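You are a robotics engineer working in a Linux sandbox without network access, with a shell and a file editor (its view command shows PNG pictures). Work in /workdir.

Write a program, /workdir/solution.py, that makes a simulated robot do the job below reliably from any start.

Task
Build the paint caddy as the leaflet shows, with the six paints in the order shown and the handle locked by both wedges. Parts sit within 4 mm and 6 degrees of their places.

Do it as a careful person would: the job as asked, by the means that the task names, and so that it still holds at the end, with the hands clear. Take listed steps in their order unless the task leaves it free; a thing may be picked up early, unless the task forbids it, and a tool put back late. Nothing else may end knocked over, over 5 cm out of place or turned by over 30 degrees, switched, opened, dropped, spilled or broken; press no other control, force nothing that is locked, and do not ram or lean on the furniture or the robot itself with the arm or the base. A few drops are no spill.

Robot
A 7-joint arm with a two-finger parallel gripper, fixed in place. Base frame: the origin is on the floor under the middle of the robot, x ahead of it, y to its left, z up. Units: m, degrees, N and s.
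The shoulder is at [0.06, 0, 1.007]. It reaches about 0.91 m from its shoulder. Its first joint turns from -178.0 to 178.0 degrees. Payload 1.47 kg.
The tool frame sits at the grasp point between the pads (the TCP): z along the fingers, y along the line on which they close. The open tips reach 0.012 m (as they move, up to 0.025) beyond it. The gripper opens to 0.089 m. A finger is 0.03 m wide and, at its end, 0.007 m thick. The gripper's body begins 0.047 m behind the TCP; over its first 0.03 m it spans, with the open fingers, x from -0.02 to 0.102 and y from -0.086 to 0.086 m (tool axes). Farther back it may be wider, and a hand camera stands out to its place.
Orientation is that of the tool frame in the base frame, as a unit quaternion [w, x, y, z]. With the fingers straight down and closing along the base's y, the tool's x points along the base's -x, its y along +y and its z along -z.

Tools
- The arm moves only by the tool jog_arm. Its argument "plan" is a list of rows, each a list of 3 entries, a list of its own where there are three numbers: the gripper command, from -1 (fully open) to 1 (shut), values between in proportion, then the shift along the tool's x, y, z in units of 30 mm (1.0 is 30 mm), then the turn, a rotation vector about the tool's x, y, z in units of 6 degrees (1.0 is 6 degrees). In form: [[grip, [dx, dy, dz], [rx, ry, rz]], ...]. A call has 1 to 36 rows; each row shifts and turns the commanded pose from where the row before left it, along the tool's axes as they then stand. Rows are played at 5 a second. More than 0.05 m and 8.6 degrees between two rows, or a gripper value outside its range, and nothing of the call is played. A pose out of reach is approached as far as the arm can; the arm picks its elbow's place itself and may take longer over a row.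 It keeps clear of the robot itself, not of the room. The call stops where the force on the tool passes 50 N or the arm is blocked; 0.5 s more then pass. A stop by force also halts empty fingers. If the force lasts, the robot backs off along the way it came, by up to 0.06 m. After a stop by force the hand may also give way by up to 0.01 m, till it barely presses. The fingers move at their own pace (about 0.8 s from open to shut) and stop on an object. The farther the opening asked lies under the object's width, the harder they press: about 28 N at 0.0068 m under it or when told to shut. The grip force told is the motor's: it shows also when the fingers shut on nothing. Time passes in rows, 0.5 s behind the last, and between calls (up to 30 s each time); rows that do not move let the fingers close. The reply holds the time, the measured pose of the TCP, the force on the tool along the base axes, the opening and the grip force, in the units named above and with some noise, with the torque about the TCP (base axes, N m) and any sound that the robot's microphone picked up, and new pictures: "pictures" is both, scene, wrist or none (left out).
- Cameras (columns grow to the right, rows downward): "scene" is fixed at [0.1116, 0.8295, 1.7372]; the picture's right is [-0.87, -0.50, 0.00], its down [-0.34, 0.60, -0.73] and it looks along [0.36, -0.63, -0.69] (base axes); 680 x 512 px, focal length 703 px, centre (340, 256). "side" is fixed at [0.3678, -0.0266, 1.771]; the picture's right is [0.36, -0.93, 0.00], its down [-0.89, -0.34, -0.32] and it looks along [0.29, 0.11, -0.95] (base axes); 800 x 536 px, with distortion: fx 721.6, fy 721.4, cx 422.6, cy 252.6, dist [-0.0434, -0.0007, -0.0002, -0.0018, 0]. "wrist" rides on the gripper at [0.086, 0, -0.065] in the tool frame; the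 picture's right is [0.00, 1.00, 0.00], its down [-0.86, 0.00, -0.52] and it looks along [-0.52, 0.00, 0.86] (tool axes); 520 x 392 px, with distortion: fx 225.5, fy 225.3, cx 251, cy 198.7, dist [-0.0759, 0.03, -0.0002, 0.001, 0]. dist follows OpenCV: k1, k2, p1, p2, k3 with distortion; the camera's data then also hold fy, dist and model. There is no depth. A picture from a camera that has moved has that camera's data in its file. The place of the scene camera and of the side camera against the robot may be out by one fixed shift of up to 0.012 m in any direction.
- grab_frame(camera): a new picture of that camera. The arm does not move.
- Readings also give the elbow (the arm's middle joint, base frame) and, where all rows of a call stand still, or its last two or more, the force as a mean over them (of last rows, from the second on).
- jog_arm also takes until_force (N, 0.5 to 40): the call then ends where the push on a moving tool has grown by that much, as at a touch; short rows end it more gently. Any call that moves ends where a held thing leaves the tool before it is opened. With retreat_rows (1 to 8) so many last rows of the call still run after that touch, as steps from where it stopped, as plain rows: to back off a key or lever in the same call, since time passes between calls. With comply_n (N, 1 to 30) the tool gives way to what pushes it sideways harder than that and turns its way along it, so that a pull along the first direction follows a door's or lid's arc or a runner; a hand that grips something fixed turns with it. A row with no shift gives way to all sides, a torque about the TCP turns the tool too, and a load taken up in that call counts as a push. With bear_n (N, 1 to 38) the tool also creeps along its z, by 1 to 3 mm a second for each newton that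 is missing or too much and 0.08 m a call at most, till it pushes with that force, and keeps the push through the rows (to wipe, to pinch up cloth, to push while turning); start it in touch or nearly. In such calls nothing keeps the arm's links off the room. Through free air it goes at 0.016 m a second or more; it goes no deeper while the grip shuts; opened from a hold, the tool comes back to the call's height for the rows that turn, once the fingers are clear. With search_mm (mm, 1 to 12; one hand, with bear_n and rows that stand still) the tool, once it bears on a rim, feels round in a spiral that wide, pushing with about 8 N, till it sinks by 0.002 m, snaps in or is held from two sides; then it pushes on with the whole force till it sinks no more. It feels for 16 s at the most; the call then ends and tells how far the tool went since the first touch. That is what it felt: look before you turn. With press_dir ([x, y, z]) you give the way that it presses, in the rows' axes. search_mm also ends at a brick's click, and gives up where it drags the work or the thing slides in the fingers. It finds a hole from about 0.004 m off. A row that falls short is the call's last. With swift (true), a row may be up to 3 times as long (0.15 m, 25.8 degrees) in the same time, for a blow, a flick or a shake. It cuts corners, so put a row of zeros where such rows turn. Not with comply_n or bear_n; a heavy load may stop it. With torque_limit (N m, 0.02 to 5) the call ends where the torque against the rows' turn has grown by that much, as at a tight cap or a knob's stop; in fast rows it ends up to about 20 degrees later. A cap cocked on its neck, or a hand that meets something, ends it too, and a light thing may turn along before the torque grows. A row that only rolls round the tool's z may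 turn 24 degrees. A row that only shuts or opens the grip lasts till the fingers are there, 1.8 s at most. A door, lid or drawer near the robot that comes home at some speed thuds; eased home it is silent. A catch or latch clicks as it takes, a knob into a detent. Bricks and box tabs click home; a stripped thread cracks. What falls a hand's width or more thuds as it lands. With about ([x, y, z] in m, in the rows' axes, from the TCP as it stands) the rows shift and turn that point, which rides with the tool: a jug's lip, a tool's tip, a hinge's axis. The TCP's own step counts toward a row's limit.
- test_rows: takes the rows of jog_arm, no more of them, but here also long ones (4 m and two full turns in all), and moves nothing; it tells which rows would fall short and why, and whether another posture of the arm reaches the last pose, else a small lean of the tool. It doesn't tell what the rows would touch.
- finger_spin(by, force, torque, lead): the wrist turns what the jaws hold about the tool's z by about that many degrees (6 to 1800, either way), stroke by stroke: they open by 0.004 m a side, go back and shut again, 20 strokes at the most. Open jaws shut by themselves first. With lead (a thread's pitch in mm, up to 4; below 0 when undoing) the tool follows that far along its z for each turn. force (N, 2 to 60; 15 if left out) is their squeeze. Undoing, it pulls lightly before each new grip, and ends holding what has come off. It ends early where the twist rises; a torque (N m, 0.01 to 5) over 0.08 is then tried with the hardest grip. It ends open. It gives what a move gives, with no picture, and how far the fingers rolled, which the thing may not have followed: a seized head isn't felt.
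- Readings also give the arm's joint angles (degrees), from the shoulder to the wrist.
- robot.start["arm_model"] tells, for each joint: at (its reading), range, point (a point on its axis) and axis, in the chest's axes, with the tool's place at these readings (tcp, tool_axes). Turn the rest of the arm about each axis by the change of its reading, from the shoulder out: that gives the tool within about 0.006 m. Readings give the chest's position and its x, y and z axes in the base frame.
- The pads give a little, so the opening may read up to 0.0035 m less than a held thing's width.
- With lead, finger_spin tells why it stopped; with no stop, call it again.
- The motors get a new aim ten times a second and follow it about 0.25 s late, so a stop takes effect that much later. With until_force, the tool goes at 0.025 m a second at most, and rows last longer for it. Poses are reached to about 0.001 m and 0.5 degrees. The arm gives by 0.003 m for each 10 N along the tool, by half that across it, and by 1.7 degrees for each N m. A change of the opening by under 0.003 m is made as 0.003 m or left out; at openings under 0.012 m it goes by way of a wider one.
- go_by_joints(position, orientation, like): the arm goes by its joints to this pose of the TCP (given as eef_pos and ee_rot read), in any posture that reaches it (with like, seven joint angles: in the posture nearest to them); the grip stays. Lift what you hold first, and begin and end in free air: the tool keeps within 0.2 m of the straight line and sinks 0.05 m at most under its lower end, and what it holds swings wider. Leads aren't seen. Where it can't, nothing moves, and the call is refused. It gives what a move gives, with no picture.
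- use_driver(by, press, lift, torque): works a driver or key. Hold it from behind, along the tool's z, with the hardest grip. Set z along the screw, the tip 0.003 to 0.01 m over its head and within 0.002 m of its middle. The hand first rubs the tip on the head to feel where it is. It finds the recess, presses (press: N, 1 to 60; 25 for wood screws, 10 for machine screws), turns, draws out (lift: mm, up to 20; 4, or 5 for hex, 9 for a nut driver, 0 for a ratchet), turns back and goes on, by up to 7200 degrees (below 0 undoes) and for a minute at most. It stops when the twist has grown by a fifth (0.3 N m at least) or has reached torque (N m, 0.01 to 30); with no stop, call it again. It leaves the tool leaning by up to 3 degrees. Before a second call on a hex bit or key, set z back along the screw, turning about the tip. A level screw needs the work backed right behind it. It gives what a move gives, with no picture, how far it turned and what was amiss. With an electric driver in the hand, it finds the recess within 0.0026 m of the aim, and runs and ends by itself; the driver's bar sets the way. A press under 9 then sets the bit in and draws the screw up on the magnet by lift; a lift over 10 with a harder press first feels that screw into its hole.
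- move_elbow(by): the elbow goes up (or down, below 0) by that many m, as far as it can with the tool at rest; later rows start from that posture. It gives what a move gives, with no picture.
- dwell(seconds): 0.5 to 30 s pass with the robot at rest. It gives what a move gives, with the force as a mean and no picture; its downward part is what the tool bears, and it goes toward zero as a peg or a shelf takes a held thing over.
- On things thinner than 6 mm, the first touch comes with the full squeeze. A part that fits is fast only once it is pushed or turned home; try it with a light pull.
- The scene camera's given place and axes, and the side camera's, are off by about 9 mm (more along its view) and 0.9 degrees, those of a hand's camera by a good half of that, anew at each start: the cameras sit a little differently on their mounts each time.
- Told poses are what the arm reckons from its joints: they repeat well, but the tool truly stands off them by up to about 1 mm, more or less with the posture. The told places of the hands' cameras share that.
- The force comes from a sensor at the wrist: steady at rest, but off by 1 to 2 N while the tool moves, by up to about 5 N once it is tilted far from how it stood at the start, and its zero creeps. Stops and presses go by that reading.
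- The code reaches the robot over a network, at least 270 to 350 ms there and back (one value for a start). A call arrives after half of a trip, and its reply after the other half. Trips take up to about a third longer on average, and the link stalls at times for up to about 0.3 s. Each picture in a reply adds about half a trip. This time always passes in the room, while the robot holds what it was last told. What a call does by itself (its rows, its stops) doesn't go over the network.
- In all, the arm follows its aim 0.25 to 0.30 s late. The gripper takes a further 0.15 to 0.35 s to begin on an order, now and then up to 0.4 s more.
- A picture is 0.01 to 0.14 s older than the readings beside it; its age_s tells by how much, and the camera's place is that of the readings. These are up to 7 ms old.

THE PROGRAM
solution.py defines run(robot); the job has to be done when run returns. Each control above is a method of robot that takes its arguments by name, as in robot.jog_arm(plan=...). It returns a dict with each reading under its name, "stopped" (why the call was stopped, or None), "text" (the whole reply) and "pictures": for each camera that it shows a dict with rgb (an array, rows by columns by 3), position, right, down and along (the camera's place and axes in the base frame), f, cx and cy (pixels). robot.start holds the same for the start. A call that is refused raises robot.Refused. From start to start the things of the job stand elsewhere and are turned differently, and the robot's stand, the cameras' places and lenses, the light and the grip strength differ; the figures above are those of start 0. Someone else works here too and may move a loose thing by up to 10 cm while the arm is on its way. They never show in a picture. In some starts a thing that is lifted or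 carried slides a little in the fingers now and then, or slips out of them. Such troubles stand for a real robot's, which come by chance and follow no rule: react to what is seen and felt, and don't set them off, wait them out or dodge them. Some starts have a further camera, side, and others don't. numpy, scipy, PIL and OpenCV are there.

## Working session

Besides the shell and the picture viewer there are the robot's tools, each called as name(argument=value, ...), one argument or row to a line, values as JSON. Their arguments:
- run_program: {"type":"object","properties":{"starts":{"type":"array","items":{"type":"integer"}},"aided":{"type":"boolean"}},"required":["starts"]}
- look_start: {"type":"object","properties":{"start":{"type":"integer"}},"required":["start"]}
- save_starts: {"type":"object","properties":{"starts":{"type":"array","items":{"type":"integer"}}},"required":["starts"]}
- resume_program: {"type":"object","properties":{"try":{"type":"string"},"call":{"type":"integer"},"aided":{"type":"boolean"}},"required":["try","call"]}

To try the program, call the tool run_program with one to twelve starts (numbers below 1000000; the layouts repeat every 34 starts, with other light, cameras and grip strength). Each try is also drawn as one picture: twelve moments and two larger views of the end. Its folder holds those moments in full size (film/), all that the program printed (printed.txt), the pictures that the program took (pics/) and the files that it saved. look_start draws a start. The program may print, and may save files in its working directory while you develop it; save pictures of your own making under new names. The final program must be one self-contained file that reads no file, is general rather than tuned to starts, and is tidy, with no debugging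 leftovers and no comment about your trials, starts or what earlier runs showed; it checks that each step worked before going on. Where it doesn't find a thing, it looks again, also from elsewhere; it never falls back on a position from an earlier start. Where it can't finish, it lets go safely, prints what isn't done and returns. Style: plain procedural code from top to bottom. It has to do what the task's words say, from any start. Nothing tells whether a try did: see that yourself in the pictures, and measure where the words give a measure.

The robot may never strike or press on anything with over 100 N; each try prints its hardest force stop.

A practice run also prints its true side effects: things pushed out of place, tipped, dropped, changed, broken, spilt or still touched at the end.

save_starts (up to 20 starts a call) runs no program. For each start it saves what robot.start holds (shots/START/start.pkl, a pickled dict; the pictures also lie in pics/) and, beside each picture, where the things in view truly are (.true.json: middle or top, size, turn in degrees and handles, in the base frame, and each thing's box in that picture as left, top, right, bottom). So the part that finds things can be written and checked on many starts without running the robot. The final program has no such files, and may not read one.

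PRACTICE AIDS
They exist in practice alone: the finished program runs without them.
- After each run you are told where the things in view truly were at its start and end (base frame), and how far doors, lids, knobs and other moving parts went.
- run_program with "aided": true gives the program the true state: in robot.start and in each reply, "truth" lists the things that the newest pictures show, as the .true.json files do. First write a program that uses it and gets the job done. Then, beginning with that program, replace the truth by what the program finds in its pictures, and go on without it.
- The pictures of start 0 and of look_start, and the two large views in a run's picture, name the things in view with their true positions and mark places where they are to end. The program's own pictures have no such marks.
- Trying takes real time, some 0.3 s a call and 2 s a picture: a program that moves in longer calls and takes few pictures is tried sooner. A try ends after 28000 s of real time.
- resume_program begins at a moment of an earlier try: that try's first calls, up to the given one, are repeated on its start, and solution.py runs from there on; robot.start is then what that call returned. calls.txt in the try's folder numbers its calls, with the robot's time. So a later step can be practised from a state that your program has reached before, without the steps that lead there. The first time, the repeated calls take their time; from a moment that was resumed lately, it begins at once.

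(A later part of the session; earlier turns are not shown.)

```bash
cd /workdir && cat src/a_geom.py src/c_move.py
```

```text
"""Builds the paint caddy: sides and divider, deck, six paints, handle, two wedges.

Lengths are in mm and angles in degrees; a pose is a 4 x 4 matrix in the robot's base frame.
A part's own frame lies under its middle, with y along its length and z up.
Parts are found by fitting their edges to pictures of the wrist camera, carried low, and put in
by feel. A part that has moved or fallen is looked for, stood up again and taken afresh.
"""
from functools import cache
from itertools import islice, product
from types import SimpleNamespace

import cv2
import numpy as np
from scipy.ndimage import maximum_filter1d
from scipy.optimize import linear_sum_assignment
from scipy.sparse import coo_matrix
from scipy.sparse.csgraph import dijkstra
from scipy.spatial.transform import Rotation


class Trouble(Exception):
    """A step did not work."""


# ---------------------------------------------------------------- poses

inv = np.linalg.inv
norm = np.linalg.norm


def pose(x=0.0, y=0.0, z=0.0, rx=0.0, ry=0.0, rz=0.0):
    """A shift, with a turn given as a rotation vector."""
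    matrix = np.eye(4)
    matrix[:3, :3] = Rotation.from_rotvec([rx, ry, rz], degrees=True).as_matrix()
    matrix[:3, 3] = x, y, z
    return matrix


def between(a, b):
    """The six numbers of the pose that leads from a to b, in a's axes."""
    step = inv(a) @ b
    return np.r_[step[:3, 3], Rotation.from_matrix(step[:3, :3]).as_rotvec(degrees=True)]


def apart(a, b):
    """How far two poses differ, counting a degree as 2 mm."""
    step = between(a, b)
    return np.hypot(norm(step[:3]), 2 * norm(step[3:]))


def apply(matrix, points):
    return np.asarray(points) @ matrix[:3, :3].T + matrix[:3, 3]


def about(point, rx=0.0, ry=0.0, rz=0.0):
    """A turn about a point."""
    return pose(*point, rx, ry, rz) @ pose(*np.negative(point))


def hand(x=0.0, y=0.0, z=0.0, side=0.0):
    """The tool pointing down, with its camera standing out toward the azimuth `side`."""
    return pose(x, y, z, rz=side) @ pose(rx=180)


def slant(direction):
    """The angle between a unit vector and the upright."""
    return np.degrees(np.arccos(np.clip(direction[2], -1, 1)))


# ---------------------------------------------------------------- the kit

def polyline(corners, spacing=4.0):
    """Points along a line through the corners, each with its direction: rows of six numbers."""
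    rows = []
    for a, b in zip(np.array(corners[:-1], float), np.array(corners[1:], float)):
        count = max(2, round(norm(b - a) / spacing))
        margin = min(1.5 / norm(b - a), 0.25)
        for t in np.linspace(margin, 1 - margin, count):
            rows.append(np.r_[a + t * (b - a), (b - a) / norm(b - a)])
    return np.array(rows)


def level(z, corners, spacing=4.0):
    return polyline([(x, y, z) for x, y in corners], spacing)


def upright(x, y, low, high):
    return polyline([(x, y, low), (x, y, high)], 7.0)


def ring(x, y, z, radius, count=20):
    angle = (np.arange(count) + 0.5) * 2 * np.pi / count
    cos, sin = np.cos(angle), np.sin(angle)
    return np.c_[x + radius * cos, y + radius * sin, z + 0 * cos, -sin, cos, 0 * cos]


def skin_of(boxes, spacing=2.5):
    """Points all over the faces of boxes, each of which is given by two corners."""
    faces = []
    for low, high in boxes:
        ticks = [np.linspace(a, b, int((b - a) / spacing) + 2) for a, b in zip(low, high)]
        for axis in range(3):
            face = [line[[0, -1]] if k == axis else line for k, line in enumerate(ticks)]
            faces.append(np.stack(np.meshgrid(*face), axis=-1).reshape(-1, 3))
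    return np.vstack(faces)


def shape(edges, boxes, face, whole=(), turns=(0, 180), flips=(0,)):
    """A shape from the edges, solid boxes and face points of its quarter at x, y >= 0.

    turns and flips: the angles about z and y by which it comes to look the same."""
    signs = [np.array([sx, sy, 1.0]) for sx in (-1, 1) for sy in (-1, 1)]
    boxes = np.unique([np.sort(np.array(box) * s, axis=0) for s in signs for box in boxes], axis=0)
    middle = np.array([0, 0, boxes[:, 1, 2].max() / 2])
    return SimpleNamespace(
        edges=np.vstack([line * np.r_[s, s] for s in signs for line in edges] + list(whole)),
        face=np.vstack([np.array(face) * s for s in signs]), boxes=boxes, skin=skin_of(boxes),
        middle=middle, twins=[about(middle, ry=flip) @ pose(rz=turn)
                              for flip in flips for turn in turns])


def board_shape():
    """The work board with its rails, pegs, stands and the jig."""
    blocks = ([(x + side, 255, 3.5, 65, 12) for x in (0, 55, 110) for side in (-7, 7)]
              + [(78, y, 42, 4, 10) for y in (-228, -282)] + [(-95, y, 18, 6, 10) for y in (-70, 70)]
              + [(-90, y, 15, 12, 26) for y in (215, 290)] + [(x, 0, 6, 57, 8) for x in (-17, 107)]
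              + [(45, y, 33, 6, 8) for y in (-102, 102)] + [(0, 0, 150, 380, 0)])
    corners = np.array([(1, 1), (1, -1), (-1, -1), (-1, 1), (1, 1)])
    boxes = np.array([[(x - dx, y - dy, -4), (x + dx, y + dy, top)] for x, y, dx, dy, top in blocks])
    return SimpleNamespace(
        edges=np.vstack([level(top, corners * (dx, dy) + (x, y), 16) for x, y, dx, dy, top in blocks]),
        boxes=boxes[:-1], skin=skin_of(boxes),
        face=np.array([(x, y, 0) for x in range(-130, 131, 20) for y in range(-360, 361, 20)]))


BOARD = board_shape()
BASE = shape(
    [level(60, [(24, 95), (55, 95), (55, 80), (50.2, 80), (50.2, 85.8), (43.8, 85.8), (43.8, 80),
                (3.2, 80)]),
     level(9, [(55, 0), (55, 78)], 7), level(9, [(6, 80), (42, 80)], 7)]
    + [upright(x, 80, 12, 58) for x in (3.2, 43.8, 50.2, 55)] + [upright(55, 95, 12, 58)]
    + [upright(21.8, y, 66, 162) for y in (86, 95)]
    + [level(174, [(0, y), (10, y)]) for y in (86, 95)]
    + [polyline([(0, y, 150), (9.3, y, 150), (9.3, y, 164), (0, y, 164)]) for y in (86, 95)],
    [[(-55, -95, 0), (55, 95, 9)], [(3.2, 80, 0), (43.8, 95, 60)], [(50.2, 80, 0), (55, 95, 60)],
     [(-55, 85.8, 0), (55, 95, 60)], [(-21.8, 86, 0), (21.8, 95, 150)],
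     [(9.3, 86, 0), (21.8, 95, 168)], [(-16, 86, 164), (16, 95, 174)]],
    [(x, 90, 60) for x in (30, 38, 46)] + [(5, 90, 174)])
PANEL = shape(
    [level(z, [(3, 0), (3, 84)], 6) for z in (0, 50.2)]
    + [level(z, [(0, 85), (2.5, 85)]) for z in (0, 50.2)] + [upright(3, 85, 4, 48)],
    [[(-3, -85, 0), (3, 85, 50.2)]], [(0, y, z) for y in range(20, 80, 15) for z in (10, 25, 40)],
    flips=(0, 180))
HEART = shape([polyline([(3, 0, 12), (3, 14.3, 27.5)], 2), polyline([(3, 5, 38), (3, 0, 33.5)], 2)],
              PANEL.boxes, PANEL.face)
DECK = shape(
    [level(z, [(55, 0), (55, 95), (22.5, 95), (22.5, 85.5), (0, 85.5)], 5) for z in (0, 6)],
    [[(-55, -85.5, 0), (55, 85.5, 6)], [(22.5, -95, 0), (55, 95, 6)]],
    [(x, y, 6) for x in (0, 48) for y in (27, 78)],
    [ring(x, y, z, 18) for x in (-23.5, 23.5) for y in (-54, 0, 54) for z in (0, 6)],
    flips=(0, 180))
PAINT = shape(
    [], [[(-x, -y, 0), (x, y, 72)] for x, y in ((16.5, 7), (13, 13), (7, 16.5))]
    + [[(-x, -y, 70), (x, y, 100)] for x, y in ((12.5, 7), (7, 12.5))],
    [(3, 3, 100), (14, 5, 70), (5, 14, 70), (11, 11, 55)],
    [ring(0, 0, 100, 12.75), ring(0, 0, 100, 8.7, 16)], turns=range(0, 360, 15))
HANDLE = shape(
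    [line for z in (0, 12) for line in (
        level(z, [(8.9, 0), (8.9, 108)], 6), level(z, [(0, 113.9), (5.5, 113.9)], 2),
        level(z, [(4.85, 95.6), (4.85, 103.1), (0, 103.1)]))],
    [[(-8.9, -113.9, 0), (8.9, 113.9, 12)]], [(3, y, 6) for y in range(20, 90, 15)], flips=(0, 180))
WEDGE = shape(
    [level(54, [(0, 3), (9, 3)], 2), level(54, [(10.8, 0), (10.8, 2.5)]),
     polyline([(10.8, 3, 26), (10.8, 3, 52)]), level(24, [(4.5, 3), (9.5, 3)], 2),
     polyline([(0, 3, 0), (2.7, 3, 0), (4.1, 3, 12), (4.1, 3, 24)])],
    [[(-10.8, -3, 24), (10.8, 3, 54)], [(-3.5, -3, 0), (3.5, 3, 25)]],
    [(x, 0, z) for x in (2, 6) for z in (30, 39, 48)] + [(1, 0, 14)])
LEAFLET = skin_of([[(x, -300, z - 5), (x + 40, 300, z)]
                   for x, z in ((175, 60), (205, 120), (235, 180), (265, 240))], 4)

# For each colour: its hue, how far the light may shift that, and its least saturation.
COLOURS = {'red': (357, 18, 0.45), 'orange': (28, 18, 0.68), 'yellow': (52, 18, 0.45),
           'green': (144, 32, 0.38), 'blue': (220, 24, 0.42), 'purple': (286, 30, 0.38),
           'pink': (327, 38, 0.08), 'wood': (53, 13.5, 0.15)}


def part(name, form, colour, rack=None, seat=None):
    """A thing, with its place on the board at the start (rack) and its place in the base (seat).

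    height: over the board while it stands level, else None. hold: its pose on the tool while it
    is held. lost: its pose is no more than a guess. views: those in which it was last spotted.
    tried: the poses at which the hand has tried to take it or to put it down."""
    return SimpleNamespace(name=name, shape=form, colour=colour, rack=rack, seat=seat, pose=None,
                           height=0.0 if rack is None else rack[2, 3], hold=None, views=[],
                           tried=[], lost=False, done=False)


board = part('work board', BOARD, 'wood')
base = part('base', BASE, 'white', pose(45, 0, 0))
panels = [part('front side', PANEL, 'pink', pose(0, 255, 0), pose(-47, 0, 9)),
          part('back side', PANEL, 'pink', pose(55, 255, 0), pose(47, 0, 9)),
          part('divider', PANEL, 'wood', pose(110, 255, 0), pose(0, 0, 9))]
deck = part('deck', DECK, 'wood', pose(78, -255, 10), pose(0, 0, 60))
paints = [part(colour + ' paint', PAINT, colour, seat=pose(x, y, 9))
          for x, row in ((23.5, ('green', 'blue', 'purple')), (-23.5, ('red', 'orange', 'yellow')))
          for y, colour in zip((54, 0, -54), row)]
handle = part('handle', HANDLE, 'black', pose(-95, 0, 10), pose(0, 0, 150))
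wedges = [part('left wedge', WEDGE, 'pink', pose(-90, 290, 2), pose(0, 99.3, 138)),
          part('right wedge', WEDGE, 'pink', pose(-90, 215, 2), pose(0, -99.3, 138))]
STEPS = panels + [deck] + paints + [handle] + wedges
THINGS = [board, base] + STEPS
RACKED = [thing for thing in THINGS if thing.rack is not None]
KIT = SimpleNamespace(
    edges=np.vstack([BOARD.edges[BOARD.edges[:, 2] == 0]] + [
        thing.shape.edges[thing.shape.edges[:, 2] > 2][::3] + np.r_[thing.rack[:3, 3], 0, 0, 0]
        for thing in RACKED]),
    boxes=np.vstack([BOARD.boxes] + [thing.shape.boxes + thing.rack[:3, 3] for thing in RACKED]))

# tool: the measured pose of the TCP. aim: its commanded pose. lens: the camera's pose on the tool.
arm = SimpleNamespace(robot=None, shoulder=None, tool=None, aim=None, grip=-1.0, gap=0.0,
                      lens=None, mounts=[], held=None, width=0.0, first_hold=None)


# ---------------------------------------------------------------- moving

FLANGE, WRIST_OFFSET, STRETCH = 246.7, 76.0, 643.0
STILL = [0.0, 0.0, 0.0], [0.0, 0.0, 0.0]


def note(reply):
    """Keeps the readings of a reply, and notices when a held thing is gone."""
    w, x, y, z = reply['ee_rot']
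    arm.tool = np.eye(4)
    arm.tool[:3, :3] = Rotation.from_quat([x, y, z, w]).as_matrix()
    arm.tool[:3, 3] = 1000 * np.array(reply['eef_pos'])
    arm.gap = 1000 * reply['finger_gap']
    if arm.held and (arm.gap < arm.width - 3.5 or 'left the tool' in (reply['stopped'] or '')):
        arm.aim, arm.held.lost = arm.tool, True
        leave(arm.held)
        raise Trouble('it slipped out of the fingers')
    return reply


def held_at(thing):
    return arm.tool @ thing.hold


def leave(thing):
    """From now on the thing no longer rides with the tool."""
    thing.pose, thing.hold, thing.views, arm.held = held_at(thing), None, [], None


def bearing(tool):
    """The azimuth of the tool from the shoulder."""
    return np.degrees(np.arctan2(*(tool[:3, 3] - arm.shoulder)[1::-1]))


def attitude(tool):
    """How the hand leans, as a rotation vector's x and y, and the azimuth of its camera."""
    axis = np.cross([0, 0, -1], tool[:3, 2])
    lean = axis / max(norm(axis), 1e-9) * slant(-tool[:3, 2])
    plumb = pose(0, 0, 0, *-lean) @ tool
    side = np.degrees(np.arctan2(plumb[1, 0], plumb[0, 0]))
    return np.r_[lean[:2], (side - bearing(tool) + 180) % 360 - 180 + bearing(tool)]


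def reaches(tool):
    """Whether the wrist joint stays near enough to the shoulder."""
    back = arm.shoulder - apply(tool, [0, 0, -FLANGE])
    axial = back @ tool[:3, 2]
    return np.hypot(axial, norm(back - axial * tool[:3, 2]) - WRIST_OFFSET) <= STRETCH


def within_reach(tool, pivot=None, axis=None):
    """The tool pose, tipped about the pivot toward the shoulder as little as its reach needs."""
    pivot = tool[:3, 3] if pivot is None else pivot
    if axis is None:
        axis = np.cross(pivot - arm.shoulder, [0, 0, 1])
    for angle in np.arange(0, 40, 0.2):
        tipped = about(pivot, *(axis / norm(axis) * angle)) @ tool
        if reaches(tipped):
            return tipped
    raise Trouble('a place is out of reach')


def stations(start, goal, step):
    """Poses on the straight way to the goal, at most `step` mm and step / 2 degrees apart."""
    way = between(start, goal)
    count = max(1, norm(way[:3]) / step, norm(way[3:]) / min(step / 2, 8))
    count = int(np.ceil(count))
    return [start @ pose(*(way * k / count)) for k in range(1, count + 1)]


def move(*goals, step=35.0, **options):
    """Moves the tool through the poses, `step` mm a row. Tells whether nothing stopped it."""
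    path = [arm.aim]
    for goal in goals:
        path += stations(path[-1], goal, step)
    for first in range(0, len(path) - 1, 36):
        piece = path[first:first + 37]
        rows = [between(a, b) for a, b in zip(piece, piece[1:])]
        plan = [[arm.grip, (row[:3] / 30).tolist(), (row[3:] / 6).tolist()] for row in rows]
        reply = note(arm.robot.jog_arm(plan=plan, **options))
        arm.aim = piece[-1]
        if 'commanded pose now lies' in (reply['stopped'] or ''):
            passed = [p for a, b in zip(piece, piece[1:]) for p in stations(a, b, step / 8)]
            arm.aim = min(passed, key=lambda p: apart(p, arm.tool))
            return False
        if reply['stopped'] or 'out of reach' in reply['text'] or apart(arm.aim, arm.tool) > 25:
            arm.aim = arm.tool
            return False
    return True


def travel(*goals, step=35.0):
    """A move through free air."""
    if not move(*goals, step=step):
        raise Trouble('the arm was stopped on its way')


def swing_to(goal):
    """Goes to a pose high over the work by the joints, into the posture with the elbow up."""
    azimuth, side = bearing(goal), attitude(goal)[2]
    x, y, z, w = Rotation.from_matrix(goal[:3, :3]).as_quat()
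    try:
        reply = note(arm.robot.go_by_joints(position=(goal[:3, 3] / 1000).tolist(),
                                            orientation=[w, x, y, z],
                                            like=[azimuth, 10, 0, 100, 0, 75, azimuth - side]))
    except arm.robot.Refused:
        travel(goal)
        return
    arm.aim = arm.tool if reply['stopped'] else goal
    if reply['stopped']:
        raise Trouble('the arm was stopped on its way')


def set_gap(gap):
    """Opens or shuts the fingers; at 0 they squeeze what is between them."""
    arm.grip = float(np.clip(1 - gap / 44.4, -1, 1))
    note(arm.robot.jog_arm(plan=[[arm.grip, *STILL]]))


def look():
    """Lets the arm settle and takes a picture with the wrist camera."""
    picture = note(arm.robot.jog_arm(plan=[[arm.grip, *STILL]], pictures='wrist'))['pictures']['wrist']
    told = np.eye(4)
    told[:3, :3] = np.array([picture['right'], picture['down'], picture['along']]).T
    told[:3, 3] = 1000 * np.array(picture['position'])
    # The camera's axes are told more finely than the tool's, so the tool's are taken from them.
    arm.mounts.append(between(arm.tool, told))
    mount = pose(*np.mean(arm.mounts, axis=0))
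    arm.tool[:3, :3] = Rotation.from_matrix(told[:3, :3] @ mount[:3, :3].T).as_matrix()
    arm.aim = arm.aim @ pose(*between(arm.aim, arm.tool) / 2)
    if arm.lens is None:
        arm.lens = mount
    return SimpleNamespace(
        image=cv2.GaussianBlur(np.asarray(picture['rgb'], np.float32), (0, 0), 0.6),
        tool=arm.tool.copy(), gap=arm.gap, dist=picture.get('dist', np.zeros(5)),
        focal=np.array([picture['f'], picture.get('fy', picture['f'])]),
        centre=np.array([picture['cx'], picture['cy']]) - 0.5)
```

```bash
cd /workdir && cat src/c_route.py src/e_take.py
```

```text
# ---------------------------------------------------------------- keeping clear

CELL, REACH_OF_MAP = 1.5, 400    # the height map's cell, and half its width in cells


def cells_of(points):
    return tuple(np.clip(np.round(points[:, :2] / CELL).astype(int) + REACH_OF_MAP,
                         0, 2 * REACH_OF_MAP).T)


def relief(skip=None, margin=1):
    """A map of the heights over the board, with every thing widened by `margin` cells."""
    heights = np.full((2 * REACH_OF_MAP + 1,) * 2, -9, np.float32)
    skins = [apply(inv(board.pose) @ thing.pose, thing.shape.skin) for thing in THINGS
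             if thing is not skip and thing.pose is not None and thing.hold is None and not thing.lost]
    for skin in skins + [LEAFLET]:
        np.maximum.at(heights, cells_of(skin), skin[:, 2])
    return cv2.dilate(heights, np.ones((2 * margin + 1,) * 2, np.uint8))


def clearances(heights, place, skin):
    """How high each point of a body at that pose is over the height map."""
    points = apply(inv(board.pose) @ place, skin)
    return points[:, 2] - heights[cells_of(points)]


def headroom(heights, place, skin):
    return clearances(heights, place, skin).min()


@cache
def hand_skin(gap, rim=0.0):
    boxes = hand_boxes(gap, rim)
    return np.vstack([skin_of(boxes[:4], 4), skin_of(boxes[4:], 8)])


def can_pose(tool):
    """Whether the arm can put the hand like this, with its wrist joints short of their ends."""
    lean = slant(-tool[:3, 2])
    return (lean < 82 and reaches(tool) and reaches(pose(z=20) @ tool)
            and abs(attitude(tool)[2] - bearing(tool)) < 165 - lean / 2)


def lowest_flight(heights, xs, ys, underside):
    """For a body whose origin is over the grid of xs and ys: the least height that clears the map."""
    step = xs[1] - xs[0]
    shifts = np.round(underside[:, :2] / step).astype(int)
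    margin = np.abs(shifts).max()
    low = np.full((2 * margin + 1,) * 2, np.inf)
    np.minimum.at(low, tuple((shifts + margin).T), underside[:, 2])
    wide = [line[0] + step * np.arange(-margin, len(line) + margin) for line in (xs, ys)]
    grid = np.stack(np.meshgrid(*wide, indexing='ij'), axis=-1)
    ground = heights[cells_of(grid.reshape(-1, 2))].reshape(grid.shape[:2])
    flight = np.full((len(xs), len(ys)), -np.inf)
    for i, j in np.argwhere(low < 190):
        np.maximum(flight, ground[i:i + len(xs), j:j + len(ys)] - low[i, j], out=flight)
    return flight


def cheapest_path(flight, toll, first, last):
    """Through a stack of grids, one for each attitude of the hand. Gives the nodes' indices."""
    number = np.arange(flight.size).reshape(flight.shape)
    whole, head, tail = slice(None), slice(None, -1), slice(1, None)
    links = [((whole, head, whole), (whole, tail, whole), 3), ((whole, whole, head), (whole, whole, tail), 3),
             ((whole, head, head), (whole, tail, tail), 4.2), ((whole, head, tail), (whole, tail, head), 4.2),
             ((head, whole, whole), (tail, whole, whole), 9)]
    costs = [length * (toll[a] + toll[b]) + 4 * abs(flight[a] - flight[b]) for a, b, length in links]
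    ends = [np.concatenate([number[link[k]].ravel() for link in links]) for k in (0, 1)]
    graph = coo_matrix((np.concatenate([cost.ravel() for cost in costs]), ends), (flight.size,) * 2)
    onward = dijkstra(graph, directed=False, indices=number[last], return_predecessors=True)[1]
    path = [number[first]]
    while path[-1] != number[last]:
        path.append(onward[path[-1]])
    return np.unravel_index(path, flight.shape)


def low_way(thing, goal, clearance):
    """Poses that take the held thing to over the goal by a way that keeps it low and over the board,
    so that a fall does the least harm."""
    hold = thing.hold @ pose(*thing.shape.middle)
    tools = arm.aim, goal @ inv(thing.hold)
    begin, end = (apply(inv(board.pose), (tool @ hold)[:3, 3]) for tool in tools)
    ends = [attitude(tool) for tool in tools]
    turns = []
    for rx, ry, side in np.linspace(*ends, 2 + int(norm(ends[1] - ends[0]) / 12)):
        turn = inv(board.pose) @ pose(rx=rx, ry=ry) @ hand(side=side) @ hold
        turns.append(pose(*-turn[:3, 3]) @ turn)
    xs, ys = (end[k] + 3 * np.arange((min(begin[k], end[k]) - end[k]) // 3 - 45,
                                     (max(begin[k], end[k]) - end[k]) // 3 + more)
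              for k, more in ((0, 20), (1, 45)))
    heights = relief(margin=2).clip(0)
    flight = np.array([lowest_flight(heights, xs, ys, np.vstack([
        apply(turn, thing.shape.skin - thing.shape.middle) - [0, 0, clearance],
        apply(turn @ inv(hold), hand_skin(round(arm.gap), 3)) - [0, 0, 5]])) for turn in turns])
    nodes = [(k, np.abs(xs - point[0]).argmin(), np.abs(ys - point[1]).argmin())
             for k, point in ((0, begin), (len(turns) - 1, end))]
    # Where it begins and ends, the thing may well be closer to something than the map's margin.
    for (k, i, j), point in zip(nodes, (begin, end)):
        near = flight[k, i - 2:i + 3, j - 2:j + 3]
        near[:] = np.minimum(near, max(near.min(), point[2]))
    berth = np.array([cv2.dilate(layer, np.ones((7, 7), np.uint8)) for layer in flight])
    toll = 1 + (flight + berth / 2 - 1.5 * flight.min(axis=(1, 2), keepdims=True)) / 20
    # The rims of the board and the strip behind the caddy are bad places for a fall.
    toll += (np.abs(xs + 20) - 85).clip(0)[:, None] / 6 + (np.abs(ys) - 345).clip(0) / 6
    k, i, j = cheapest_path(flight, toll, *nodes)
    z = maximum_filter1d(flight[k, i, j], 5)
    z[-3:] = np.maximum(z[-3:], end[2])
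    places = [pose(begin[0], begin[1], z[0]) @ turns[0]] + [
        pose(xs[i[n]], ys[j[n]], z[n]) @ turns[k[n]] for n in [*range(2, len(z) - 1, 2), -1]]
    return [board.pose @ place @ pose(*-thing.shape.middle) for place in places]


# ---------------------------------------------------------------- grasps

def grasp(tool, width, opening, cost=0.0, slack=pose()):
    """tool: the hand's pose on the part. slack: how the part gives way as the fingers shut."""
    return SimpleNamespace(tool=tool, width=width, opening=opening, cost=cost, slack=slack)


def fits(heights, tool, way):
    """Whether the hand can stand there, open and shut, without touching the height map."""
    return can_pose(tool) and all(headroom(heights, tool, hand_skin(round(gap))) > 0.4
                                  for gap in (way.opening, way.width))


def strikes(thing, tool):
    """How often the hand has been sent to about this pose in vain."""
    return sum(np.abs((tool - old)[:3] * [100, 100, 100, 1]).max() < 25 for old in thing.tried)


def way_in():
    """The base's frame, turned so that the handle comes in along y from the side nearer the robot."""
    return base.pose @ pose(rz=0 if board.pose[1, 3] > arm.shoulder[1] else 180)


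def in_window(along, pitch=0.0, yaw=0.0):
    """The handle's pose with its axis through the first window and its middle so far beyond it."""
    return way_in() @ pose(0, -90.5, 157, rx=pitch, rz=-yaw) @ pose(0, along, -6)


def usual_grasp(thing, place):
    """The grasp with which a part that stands at this place is put in. It lets the hand and its
    camera pass the posts, and leans as far as the arm's reach needs."""
    if thing.shape is PANEL:
        return grasp(hand(0, 0 if thing.seat[0, 3] else -23, 44, 90), 6, 26)
    if thing.shape is PAINT:
        return grasp(hand(z=104, side=-90 * np.sign(thing.seat[1, 3])), 25.5, 46)
    for lean in range(25):
        if thing.shape is DECK:      # in two holes, across the corner
            tool = about((0, 27, 3), ry=-lean) @ hand(0, 27, 15 + max(lean - 3, 0) * 0.6, 41)
            way, farthest = grasp(tool, 49, 66), pose(z=20) @ place
        elif thing.shape is HANDLE:  # behind the middle, so that it goes in until it balances
            tool = pose(0, -25 - lean / 3, 6, rx=-lean) @ hand(z=12 + lean / 4, side=-90)
            way, farthest = grasp(tool, 18, 36), pose(z=20) @ in_window(-135)
        else:                        # by the faces of the head
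            tool = pose(z=39.5 + lean / 4, ry=-lean) @ hand(z=25)
            way, farthest = grasp(tool, 6, 24), base.pose @ thing.seat @ pose(z=55)
        if reaches(farthest @ tool):
            break
    return way


def equal_poses(thing, place):
    """The poses in which the part is as good as in this one. The hearts have to stay upright."""
    return [place @ twin for twin in thing.shape.twins if thing.colour != 'pink' or twin[2, 2] > 0]


def ready_pose(thing, place, heights):
    """Of the poses equal to this one, the best for the usual grasp; None if the hand cannot."""
    wanted = way_in() if thing is handle else base.pose
    for same in sorted(equal_poses(thing, place), key=lambda same: norm(between(wanted, same)[3:])):
        way = usual_grasp(thing, same)
        if same[2, 2] > 0 and strikes(thing, same @ way.tool) < 3 and fits(heights, same @ way.tool, way):
            return same
    return None


def grasps_at(frame, width, depths, leans, opening=None):
    """Grasps across the frame's y from its z side, with the pads reaching `depth` past its origin."""
    ways = []
    for depth, lean, side in product(depths, leans, (0, 180)):
        angle = np.radians(lean)
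        tips = frame @ pose(-11 * np.sin(2 * angle), 0, 15.5 * abs(np.sin(angle)) - depth, ry=lean)
        ways.append(grasp(tips @ hand(z=fingertip(width), side=side), width, opening or width + 16,
                          abs(frame[1, 3]) / 3 + abs(lean) / 5 + 100 / depth))
    return ways


def other_grasps(form):
    """The grasps by which a part can be picked up when it lies anyhow."""
    ways, sideways = [], pose(ry=90) @ pose(rz=90)
    if form is PANEL:
        for y in (0, 25, 50, 68, 84):
            ways += grasps_at(pose(3, y, 25.1) @ sideways, 50, (3.5, 5, 9), (-20, 0, 20), 64)
            for way, tip in product(grasps_at(pose(0, y, 50.2, rz=90), 6, (10, 16, 22), range(-45, 46, 15)),
                                    range(-24, 25, 4)):
                ways.append(grasp(way.tool, 6, 22 + 1.6 * abs(tip), way.cost + 4 * abs(tip),
                                  about((0, 0, 3), ry=tip)))
    elif form is DECK:
        for x, y, turn, width in ((0, 27, 41, 49), (0, 27, -41, 49), (23.5, 27, 0, 31.4),
                                  (0, 0, 90, 24.4), (0, 54, 90, 24.4)):    # in two holes
            for depth, leans in ((5, (0,)), (11, (-12, -6, 0, 6, 12))):
                ways += grasps_at(pose(x, y, 6, rz=turn), width, (depth,), leans, width + 15)
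        for edge in ([pose(55, y, 3) @ sideways for y in (0, 27, 75)]
                     + [pose(x, y, 3, rx=-90) for x, y in ((0, 85.5), (39, 95))]):
            ways += grasps_at(edge, 6, (12, 20), range(-60, 61, 15))
    elif form is PAINT:
        ways += grasps_at(pose(z=100), 25.5, (10, 19), (0, 20, 40))
        for z, width in ((14, 34), (35, 34), (55, 34), (88, 25.5)):
            ways += grasps_at(pose(z=z, ry=90), width, (7, 13), (-60, -45, -30, 0, 30, 45), width + 13)
    elif form is HANDLE:
        for y in (0, 25, 50, 75):
            ways += grasps_at(pose(0, y, 12, rz=90), 18, (7, 10.5, 15), (-25, 0, 25))
            ways += grasps_at(pose(9, y, 6) @ sideways, 12, (10, 15), (-25, 0, 25))
    else:
        for turn in range(0, 151, 15):
            ways += grasps_at(pose(z=42, ry=turn) @ pose(z=11), 6, (13, 17), (0,))
        ways += grasps_at(pose(0, 3, 42, rx=-90) @ pose(rz=90), 22, (3.5, 4.8, 9), range(-60, 61, 15))
    return [grasp(twin @ way.tool, way.width, way.opening, way.cost, twin @ way.slack @ inv(twin))
            for way in ways for twin in form.twins]


# ---------------------------------------------------------------- taking, carrying, putting down

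# Sideways steps, in mm, for the tries at an opening.
TRIES = 0.7 * np.array([(0, 0), (0, 0), (1, 0), (-1, 0), (0, 1), (0, -1), (1, 1), (-1, -1),
                        (1, -1), (-1, 1), (2, 0), (-2, 0), (0, 2), (0, -2)])


def come_down(tool, gap):
    """Brings the hand to a pose just over the work, with the fingers so far open."""
    raised, top = way_up(tool)
    rise()
    swing_to(top)
    set_gap(gap)
    travel(raised, tool)


def take(thing, way):
    """Brings the hand round a thing, checking by eye twice, and shuts it."""
    def tool(back=0):
        return within_reach(thing.pose @ way.slack @ way.tool @ pose(z=-back))

    thing.tried.append(tool())
    come_down(tool(70), way.opening)
    thing.lost = not find(thing, [look()])
    if thing.lost:
        raise Trouble('it is not where it was')
    travel(tool(40))
    thing.lost = not move(tool(), step=3, until_force=4)
    if thing.lost:
        raise Trouble('the hand does not get round it')
    before = thing.pose
    if not find(thing, [look()], 0.38):
        thing.pose = before
    travel(tool())
    off = between(arm.aim, arm.tool) * [1, 0, 1, 0, 1, 0]
    set_gap(0)
    if not -3 < arm.gap - way.width < (10 if thing.shape is PAINT else 3):    # by cap or shoulder
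        set_gap(way.opening)
        thing.lost = True
        raise Trouble('the fingers have missed it')
    thing.hold = inv(arm.aim @ pose(*off)) @ thing.pose @ way.slack
    arm.held, arm.width, arm.first_hold = thing, arm.gap, thing.hold
    thing.tried.pop()


def let_go(thing, room):
    """Opens the fingers by `room`."""
    leave(thing)
    set_gap(arm.width + room)


def carry(thing, *places, pivot=None, step=10.0, force=7):
    """Moves the held thing through these poses, tipped where the reach needs that, until it meets
    that force. Tells whether it got through."""
    goals = [within_reach(place @ inv(thing.hold), place[:3, 3] if pivot is None else pivot)
             for place in places]
    return move(*goals, step=step, until_force=force)


def lift(thing, height):
    """Draws the held thing straight up."""
    carry(thing, pose(z=height) @ held_at(thing), step=4, force=15)


def carry_low(thing, goal):
    """Takes the held thing to over the goal."""
    places = low_way(thing, goal, 26 if thing.shape is PAINT else 19)
    if not carry(thing, *places):
        lift(thing, 12)
        check_hold(thing, look())
        raise Trouble('it met something on its way')


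def check_hold(thing, view):
    """Measures how the thing sits in the fingers. Gives how far it has slid and turned in them."""
    down = -view.tool[2, :3] * [1, 0, 1]
    fit([thing], [view], HELD)
    best, score = thing.hold, support(thing, [view]) + 0.1
    turns = (0,) if thing.shape is WEDGE else (0, 3, -3, 8, -8, 15, -15, 24, -24)
    for turn, slide in product(turns, range(0, 25, 3)):
        doubt = abs(turn) / 200 + (0 if turn == 0 else 0.2 if thing.shape is PAINT else 0.06)
        if score + doubt < 0.95:
            thing.hold = pose(*slide * down) @ about(PADS[:3, 3], ry=turn) @ arm.first_hold
            fit([thing], [view], TURNED if turn else SLID)
            rating = support(thing, [view]) - doubt
            if rating > max(score, 0.5):
                best, score = thing.hold, rating
    thing.hold = best
    if is_long(thing) and norm((best - arm.first_hold)[:3, 3]) > 3:
        find_ends(thing, [view])
    change = between(PADS, thing.hold @ inv(arm.first_hold) @ PADS)
    return norm(change[:3]), norm(change[3:])


def insist_on_hold(thing, view):
    """Measures the hold. A panel is seen edge on, so after a long slide that is not sure enough."""
    slid, turned = check_hold(thing, view)
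    if turned > 5 or (slid > 8 and is_long(thing)):
        raise Trouble('it has moved in the fingers')


def lower_into(thing, seat, mouth, inside):
    """Lowers the thing into the opening whose rim it meets `mouth` mm over its seat, until it is
    only `inside` mm over it. seat gives that pose from a view. Gives the seat and where the rim is."""
    for dx, dy in TRIES if thing.shape is PANEL else -TRIES[:, ::-1] * np.sign(thing.seat[1, 3] + 1):
        view = look()
        insist_on_hold(thing, view)
        place = seat(view)
        line = place @ pose(dx, dy)
        rim = apply(line, [0, 0, mouth])
        over = line @ pose(z=max(between(line, held_at(thing))[2], mouth + 4))
        if carry(thing, over, line @ pose(z=mouth + 3), pivot=rim, step=2, force=3):
            carry(thing, line @ pose(z=inside), pivot=rim, step=1, force=3)
        height = between(line, held_at(thing))[2]
        if height < inside + 3:
            return place, rim
        lift(thing, max(mouth + 8 - height, 6))
        if height > mouth + 9:
            break
    raise Trouble('it does not go in')


def press_home(thing, place, pivot, force):
    """Lowers the thing until it bears. Where the hand has to tip for its reach, a panel binds
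    half way down its grooves; it slides the rest of the way when it is let go."""
    for _ in range(3):
        if carry(thing, place @ pose(z=4), pivot=pivot, step=3, force=force + 4):
            carry(thing, place @ pose(z=-8), pivot=pivot, step=1, force=force)
        tipped = thing.shape is PANEL and slant(held_at(thing)[:3, 2]) > 1
        if between(place, held_at(thing))[2] < (35 if tipped else 9):
            return
    raise Trouble('it does not go home')


def bare_places(thing, *turns):
    """Poses near the thing in which it would rest, turned like this, on a bare part of the board."""
    heights, skin, places = relief(thing, 6), thing.shape.skin[::7], []
    here = between(board.pose, thing.pose if thing.hold is None else held_at(thing))
    for turn, x, y in product(turns, range(-120, 100, 15), range(-336, 337, 14)):
        place = pose(x, y, -apply(turn, thing.shape.skin[::2])[:, 2].min()) @ turn
        if (np.abs(apply(place, skin)[:, :2]) < (135, 365)).all():
            if headroom(heights, board.pose @ place, skin) > -0.5:
                places.append((np.hypot(x - here[0], y - here[1]) + x / 2, board.pose @ place))
    return [place for _, place in sorted(places, key=lambda pair: pair[0])]


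def resting_places(thing):
    """Lists of poses to put a thing down in: first those from which it can be put in as usual,
    then those from which it can be taken in a better way."""
    heights = relief(thing, 3)
    if thing.shape is PANEL or thing.shape is PAINT:
        places = (place for place in bare_places(thing, pose())
                  if ready_pose(thing, place, heights) is not None)
        yield list(islice(places, 0, 16, 2))
    else:
        yield [board.pose @ thing.rack]
    if thing.shape is PANEL:    # flat on the end walls, where the fingers get round its top edge
        yield [base.pose @ pose(-26, 0, 63, ry=-90)]
        yield [deck.pose @ pose(z=9, rz=turn) @ pose(ry=-90) for turn in (0, 180)]    # more room
        yield bare_places(thing, *(pose(ry=angle) for angle in (-50, -35, 35, 50)))[:60:3]    # to fall flat
    elif thing is deck or thing is handle:    # slanted over its rack, onto which it falls flat
        corner = thing.shape.skin.max(axis=0)
        places = [board.pose @ thing.rack @ about(corner * (x, y, 0), rx=-angle * y, ry=angle * x)
                  for angle in (15, 25, 35, 45) for x, y in ((1, 0), (-1, 0), (0, 1), (0, -1))]
        yield [pose(z=-headroom(relief(thing, 0), place, thing.shape.skin)) @ place for place in places]
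    else:    # lying, with room for the hand to come slanted from the top end
        ways = [way for way in other_grasps(thing.shape) if -0.8 < way.tool[2, 2] < -0.6]
        places = bare_places(thing, *(pose(rz=turn) @ pose(rx=90) for turn in range(0, 360, 45)))
        places = (place for place in places[::3] if any(
            fits(heights, place @ way.tool, way) for way in ways if (place @ way.tool)[2, 2] < -0.7))
        yield list(islice(places, 0, 40, 2))


def plan_putting(thing, ways):
    """The best of these grasps, each with the tool's pose at the start, and a place to go with it.
    None if there is no such pair."""
    for places in resting_places(thing):
        options = []
        for (way, start), place in product(ways, places):
            for same in equal_poses(thing, place):
                end = same @ way.tool
                if end[2, 2] < -0.1 and strikes(thing, end) < 2:
                    turned = slant(start[:3, :3].T @ end[:3, 2]) + slant([0, 0, start[:3, 0] @ end[:3, 0]])
                    cost = (slant(-start[:3, 2]) ** 2 + slant(-end[:3, 2]) ** 2) / 100 + turned / 15
                    cost += way.cost + 50 * strikes(thing, end) + norm(end[:3, 3] - start[:3, 3]) / 15
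                    options.append((cost, way, same))
        options.sort(key=lambda option: option[0])
        for heights in (relief(thing, 4), relief(thing, 1)):
            for _, way, place in options[:6000]:
                if fits(heights, place @ way.tool, way):
                    return way, place
    return None


def put_at(thing, place):
    """Puts the held thing down there. Unless it then stands level, it has to be looked for."""
    def stand(view):
        follow_board([view])
        return min(equal_poses(thing, board.pose @ thing.rack), key=lambda same: apart(same, place))

    level_there = slant(place[:3, 2]) < 3 or slant(place[:3, 2]) > 177
    thing.tried.append(place @ inv(thing.hold))
    carry_low(thing, pose(z=12) @ place)
    if thing.shape is WEDGE and level_there:
        place = lower_into(thing, stand, 24, 11)[0]
    carry(thing, pose(z=-12) @ place, step=1.2, force=3)
    let_go(thing, 14)
    thing.tried.pop()
    thing.pose = max(equal_poses(thing, place), key=lambda same: same[2, 2])
    thing.height, thing.lost = between(board.pose, thing.pose)[2], not level_there
    move(within_reach(arm.aim @ pose(z=-35)), step=4)


def put_down(thing):
    """Finds a place for the held thing and puts it there."""
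    way = grasp(inv(thing.hold), arm.width, arm.width + 14)
    plan = plan_putting(thing, [(way, arm.aim)])
    if plan is None:
        raise Trouble('there is no place to put it down')
    put_at(thing, plan[1])


def roomier_steps(thing):
    """Short steps along the board for which the thing has a free way, best first: by the number
    of grasps that there is room for after them."""
    bare, tight, steps = relief(thing, 0), relief(thing, 1), []
    ways = [(way, thing.pose @ way.slack @ way.tool) for way in other_grasps(thing.shape)]
    ways = [(way, tool) for way, tool in ways if tool[2, 2] < -0.8]
    touching = (clearances(bare, thing.pose, thing.shape.skin) < -2).mean()
    for azimuth in range(0, 360, 30):
        for length in range(6, 25, 6):
            step = apply(pose(rz=azimuth), [length, 0, 0])
            if (clearances(bare, pose(*step) @ thing.pose, thing.shape.skin) < -2).mean() > touching + 0.005:
                break
            room = sum(fits(tight, pose(*step) @ tool, way) for way, tool in ways)
            steps.append((room - norm(whereabouts(thing) + step[:2] - (-50, 0)) / 500, azimuth, step))
    return [(azimuth, step) for _, azimuth, step in sorted(steps, key=lambda item: -item[0])]


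def drag(thing):
    """Bears on a thing with the shut fingers and draws it to where the hand has more room."""
    middle, skin = apply(thing.pose, thing.shape.middle), apply(thing.pose, thing.shape.skin)
    top = skin[norm(skin[:, :2] - middle[:2], axis=1) < 15, 2].max()
    heights, shut = relief(thing, 2), grasp(None, 0, 0)
    leans = (0, 0), (0, -25), (0, 25), (25, 0), (-25, 0)
    for (azimuth, step), lean, side in product(roomier_steps(thing), leans, (0, 180, 90, -90)):
        tool = pose(*middle[:2], top, *lean) @ hand(z=fingertip(0), side=azimuth + side)
        if all(fits(heights, pose(*step * share) @ tool, shut) for share in (0, 0.5, 1)):
            come_down(pose(z=20) @ tool, 0)
            move(pose(z=-10) @ tool, step=1.5, until_force=3)
            move(pose(*step) @ arm.aim, step=2, until_force=8)
            move(pose(z=20) @ arm.aim, step=2)
            return


def stand_up(thing):
    """Takes a thing by any grasp that the hand has room for, and puts it down in a better pose."""
    maps, with_it, ways = [relief(thing, margin) for margin in (0, 1, 4)], relief(), []
    for wide in other_grasps(thing.shape):
        tool = thing.pose @ wide.slack @ wide.tool
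        if tool[2, 2] < -0.1 and strikes(thing, tool) < 2:
            narrow = grasp(wide.tool, wide.width, wide.opening - 7, wide.cost, wide.slack)
            for way, heights, cost in ((wide, maps[2], 0), (wide, maps[1], 25), (narrow, maps[0], 70)):
                if fits(heights, tool, way) and fits(with_it, tool @ pose(z=-45), way):
                    way.cost += cost + 50 * strikes(thing, tool)
                    ways.append((way, tool))
                    break
    plan = plan_putting(thing, sorted(ways, key=lambda pair: pair[0].cost)[:150])
    if plan is None:
        drag(thing)
        thing.lost = True
        raise Trouble('there is no room to take it')
    way, place = plan
    take(thing, way)
    thing.tried.append(arm.aim)    # if it should lie here again, this grasp was no good
    move(within_reach(pose(z=5) @ arm.aim @ pose(z=-10)), step=2, until_force=10)
    put_at(thing, place)
```

```bash
cd /workdir && cat src/f_build.py
```

```text
# ---------------------------------------------------------------- putting the parts in

def seat_of(thing):
    """Where the part belongs: a paint under its hole, a wedge in its slot."""
    if thing.shape is PAINT:
        return standing(deck.pose @ thing.seat, thing.seat[2, 3])
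    if thing.shape is WEDGE:
        x, y = between(base.pose, handle.pose @ pose(y=thing.seat[1, 3]))[:2]
        return base.pose @ pose(x, np.sign(y) * max(abs(y), (abs(y) + 98.7) / 2), thing.seat[2, 3])
    return base.pose @ thing.seat


def watch_caddy(view):
    """Measures the caddy in this view, and the board too if the caddy is not where it was."""
    if arm.held is not deck:    # which hides it
        refit([view])
    if max(support(thing, [view]) for thing in (board, deck if deck.done else base)) < 0.3:
        follow_board([view])
        refit([view])
        raise Trouble('the caddy is not where it was')
    if handle.done and not is_seated(handle):
        handle.done = False
        raise Trouble('the handle has slid in its windows')


def is_seated(thing):
    """Whether the part sits in its place. If so, its frame is made to agree with the seat's."""
    seat = base.pose @ thing.seat
    place = min(equal_poses(thing, thing.pose), key=lambda same: apart(seat, same))
    off = between(seat, place)
    if norm(off[:3]) > 3.5 or norm(off[3:5 if thing.shape is PAINT else 6]) > 5:
        return False
    if thing is handle and abs(off[1]) > 1.7:    # a post would cover a slot
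        return False
    thing.pose, thing.height = place, thing.seat[2, 3]
    return True


def confirm(thing, aside=0.0):
    """Backs off from the part just let go and looks whether it sits in its place."""
    travel(within_reach(arm.aim @ pose(z=-35)), step=6)
    travel(within_reach(pose(z=35) @ arm.aim @ pose(x=aside)))
    view = look()
    if thing is not deck:    # which hides the base
        refit([view])
    thing.pose = standing(thing.pose, thing.seat[2, 3])
    fit([thing], [view], (3, 0.5 if is_long(thing) else 3, 3, 1, 1, 2))
    sunk = abs(between(base.pose @ thing.seat, thing.pose)[2]) < 3.5
    thing.lost = not (is_seen(thing, [view], 0.5) and sunk and slant(thing.pose[:3, 2]) < 4)
    thing.height = thing.seat[2, 3]
    if not thing.lost:
        measure(thing, [view])


def put_in(thing):
    """Takes a side, the divider, the deck, a paint or a wedge and lowers it into its place."""
    def seat(view):
        watch_caddy(view)
        return seat_of(thing)

    # The rim's height over the seat, a height at which the part is surely in, and the last push.
    mouth, inside, force = ((51, 42, 4) if thing.shape is PANEL else (114, 100, 4) if thing is deck
                            else (57, 47, 4) if thing.shape is PAINT else (36, 15, 8))
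    take(thing, usual_grasp(thing, thing.pose))
    # The divider and the back side pass between the posts turned, which leaves room at their ends.
    turn = pose(rz=30 if thing.shape is PANEL and thing.seat[0, 3] >= 0 else 0)
    carry_low(thing, seat_of(thing) @ pose(z=mouth + 17) @ turn)
    view = look()
    insist_on_hold(thing, view)
    place = seat(view)
    turned, straight = (place @ pose(z=mouth + 13) @ angle for angle in (turn, pose()))
    if not carry(thing, turned, straight, step=6, force=3):
        carry(thing, turned, step=6, force=15)
        raise Trouble('it met something over its place')
    place, rim = lower_into(thing, seat, mouth, inside)
    press_home(thing, place, (rim + place[:3, 3]) / 2 if thing.shape is PANEL else rim, force)
    let_go(thing, 15 if thing is deck else 10)
    confirm(thing)


def depth_in_window(place):
    """How far the middle of a handle in this pose is past the first window; None if it is not in."""
    x, y, z = apply(inv(place), apply(in_window(0), HANDLE.middle)) - HANDLE.middle
    if np.hypot(x, z) > 5 or abs(y) > 112:
        return None
    return -y * np.sign(place[:3, 1] @ way_in()[:3, 1])


def sight_handle():
    """Measures the held handle and the caddy. Tells whether the handle still sits well in the hand."""
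    view = look()
    slid, turned = check_hold(handle, view)
    watch_caddy(view)
    return slid < 7 and turned < 4


def slide_handle(*places):
    """Pushes the handle along in the windows, with a fresh look each time that it rubs."""
    for place in places:
        for _ in range(4):
            if carry(handle, place(), step=2, force=3):
                break
            sight_handle()
        else:
            raise Trouble('it jams in the windows')


def enter_first_window():
    """Brings the handle to the first window from outside, and its end into it."""
    carry_low(handle, in_window(-140))
    for dx, dz in TRIES[:, ::-1] * 1.2:
        if not sight_handle():
            raise Trouble('it has slid in the fingers')
        carry(handle, in_window(-126), step=4)
        sight_handle()
        shift = pose(dx, 0, dz)
        carry(handle, in_window(-122) @ shift, step=2)
        if carry(handle, in_window(-113) @ shift, step=1, force=3):
            return shift
        carry(handle, in_window(-126), step=4, force=15)
    raise Trouble('it does not go into the first window')


def enter_second_window():
    """Slides the handle on until its end is in the second window. Gives its pitch and yaw."""
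    for dx, dz in TRIES[:, ::-1] * 1.2:
        carry(handle, in_window(55), step=3, force=4)
        sight_handle()
        aim = np.degrees(np.array([dz, dx]) / 176)
        carry(handle, in_window(59, *aim), step=2)
        if carry(handle, in_window(68, *aim), step=1, force=3):
            return aim
    raise Trouble('it does not go into the second window')


def rest_handle(along):
    """Lets the handle go where it lies on the sills."""
    sight_handle()
    carry(handle, in_window(along) @ pose(z=-0.7), step=1.5)
    let_go(handle, 14)
    handle.height = handle.seat[2, 3]


def put_handle_in():
    """Pushes the handle into the first window until it balances, then takes it again inside."""
    along, shift = depth_in_window(handle.pose), pose()
    handle.pose = min(equal_poses(handle, handle.pose), key=lambda same: apart(in_window(0), same)
                      ) if along is not None else handle.pose
    if along is None or along < -10:
        take(handle, usual_grasp(handle, handle.pose))
        if along is None:
            along, shift = -113, pose(*enter_first_window()[:3, 3] / 2)
        slide_handle(*(lambda depth=depth: in_window(depth) @ shift
                       for depth in range(-100, 1, 25) if depth > along))
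        rest_handle(0)
        along = 0
    ahead = 25 - along if along < 70 else 0
    take(handle, grasp(hand(0, ahead, 19, -90), 18, 36))
    aim = enter_second_window() if along < 70 else (0, 0)
    slide_handle(lambda: in_window(88, *aim))
    rest_handle(90.5)
    confirm(handle, ahead + 15)    # from where an end shows


# ---------------------------------------------------------------- the job

def free_the_hand():
    """Puts the held thing down where it is safe."""
    thing = arm.held
    along = depth_in_window(held_at(thing)) if thing is handle else None
    if along is not None and along > -10:
        rest_handle(along if along > 70 else 0)
        return
    if along is not None:
        carry(handle, in_window(-140), step=4, force=15)
    for _ in range(2):
        try:
            return put_down(thing)
        except Trouble:
            if not arm.held:
                raise
    move(pose(z=-250) @ arm.aim, step=3, until_force=3)    # onto whatever is under it
    let_go(thing, 14)
    thing.lost = True


def next_step(thing):
    """Does what the part needs next, as things now stand."""
    if arm.held:
        free_the_hand()
    elif thing.lost:
        search(thing)
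    elif is_seated(thing):
        thing.done = True
    elif thing is handle and depth_in_window(thing.pose) is not None:
        put_handle_in()
    else:
        place = None if thing.height is None else ready_pose(thing, thing.pose, relief(thing))
        if place is None:
            stand_up(thing)
        else:
            thing.pose = place
            put_handle_in() if thing is handle else put_in(thing)


def inspect():
    """Looks at the finished caddy from three sides. What has left its place is no longer done."""
    rise()
    views = [look_from(15, y, side, 20, 260) for y, side in ((-20, 90), (20, -90), (0, 0))]
    refit(views)
    for thing in STEPS:
        if sum(len(visible_edges(view, thing)) for view in views) > 60:
            fit([thing], views, (1, 1, 1, 0.5, 0.5, 1))
            thing.done = support(thing, views) > 0.4 and is_seated(thing)
            thing.lost = not thing.done


def build():
    """Works through the leaflet until all parts sit in their places, or one fails too often."""
    troubles = []
    for _ in range(150):
        thing = next((thing for thing in STEPS if not thing.done), None)
        try:
            if thing:
                next_step(thing)
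                continue
            inspect()
            if all(thing.done for thing in STEPS):
                return
        except Trouble as trouble:
            troubles.append(thing.name if thing else 'last look')
            print(f'{troubles[-1]}: {trouble}')
            if troubles.count(troubles[-1]) >= 8:
                return


def withdraw():
    """Puts down what is still held and takes the hand clear."""
    if arm.held:
        free_the_hand()
    if board.pose is not None:
        rise()


def begin(robot):
    arm.robot = robot
    arm.shoulder = 1000 * np.add(robot.start['chest position'], robot.start['arm_model']['point'][1])
    note(robot.start)
    arm.aim = arm.tool


def run(robot):
    begin(robot)
    for stage in (lambda: (survey(), build()), withdraw):
        try:
            stage()
        except (Trouble, robot.Refused) as trouble:
            print('Stopped:', trouble)
    left = [thing.name for thing in STEPS if not thing.done]
    print('Not done: ' + ', '.join(left) if left else 'The caddy is built.')
```

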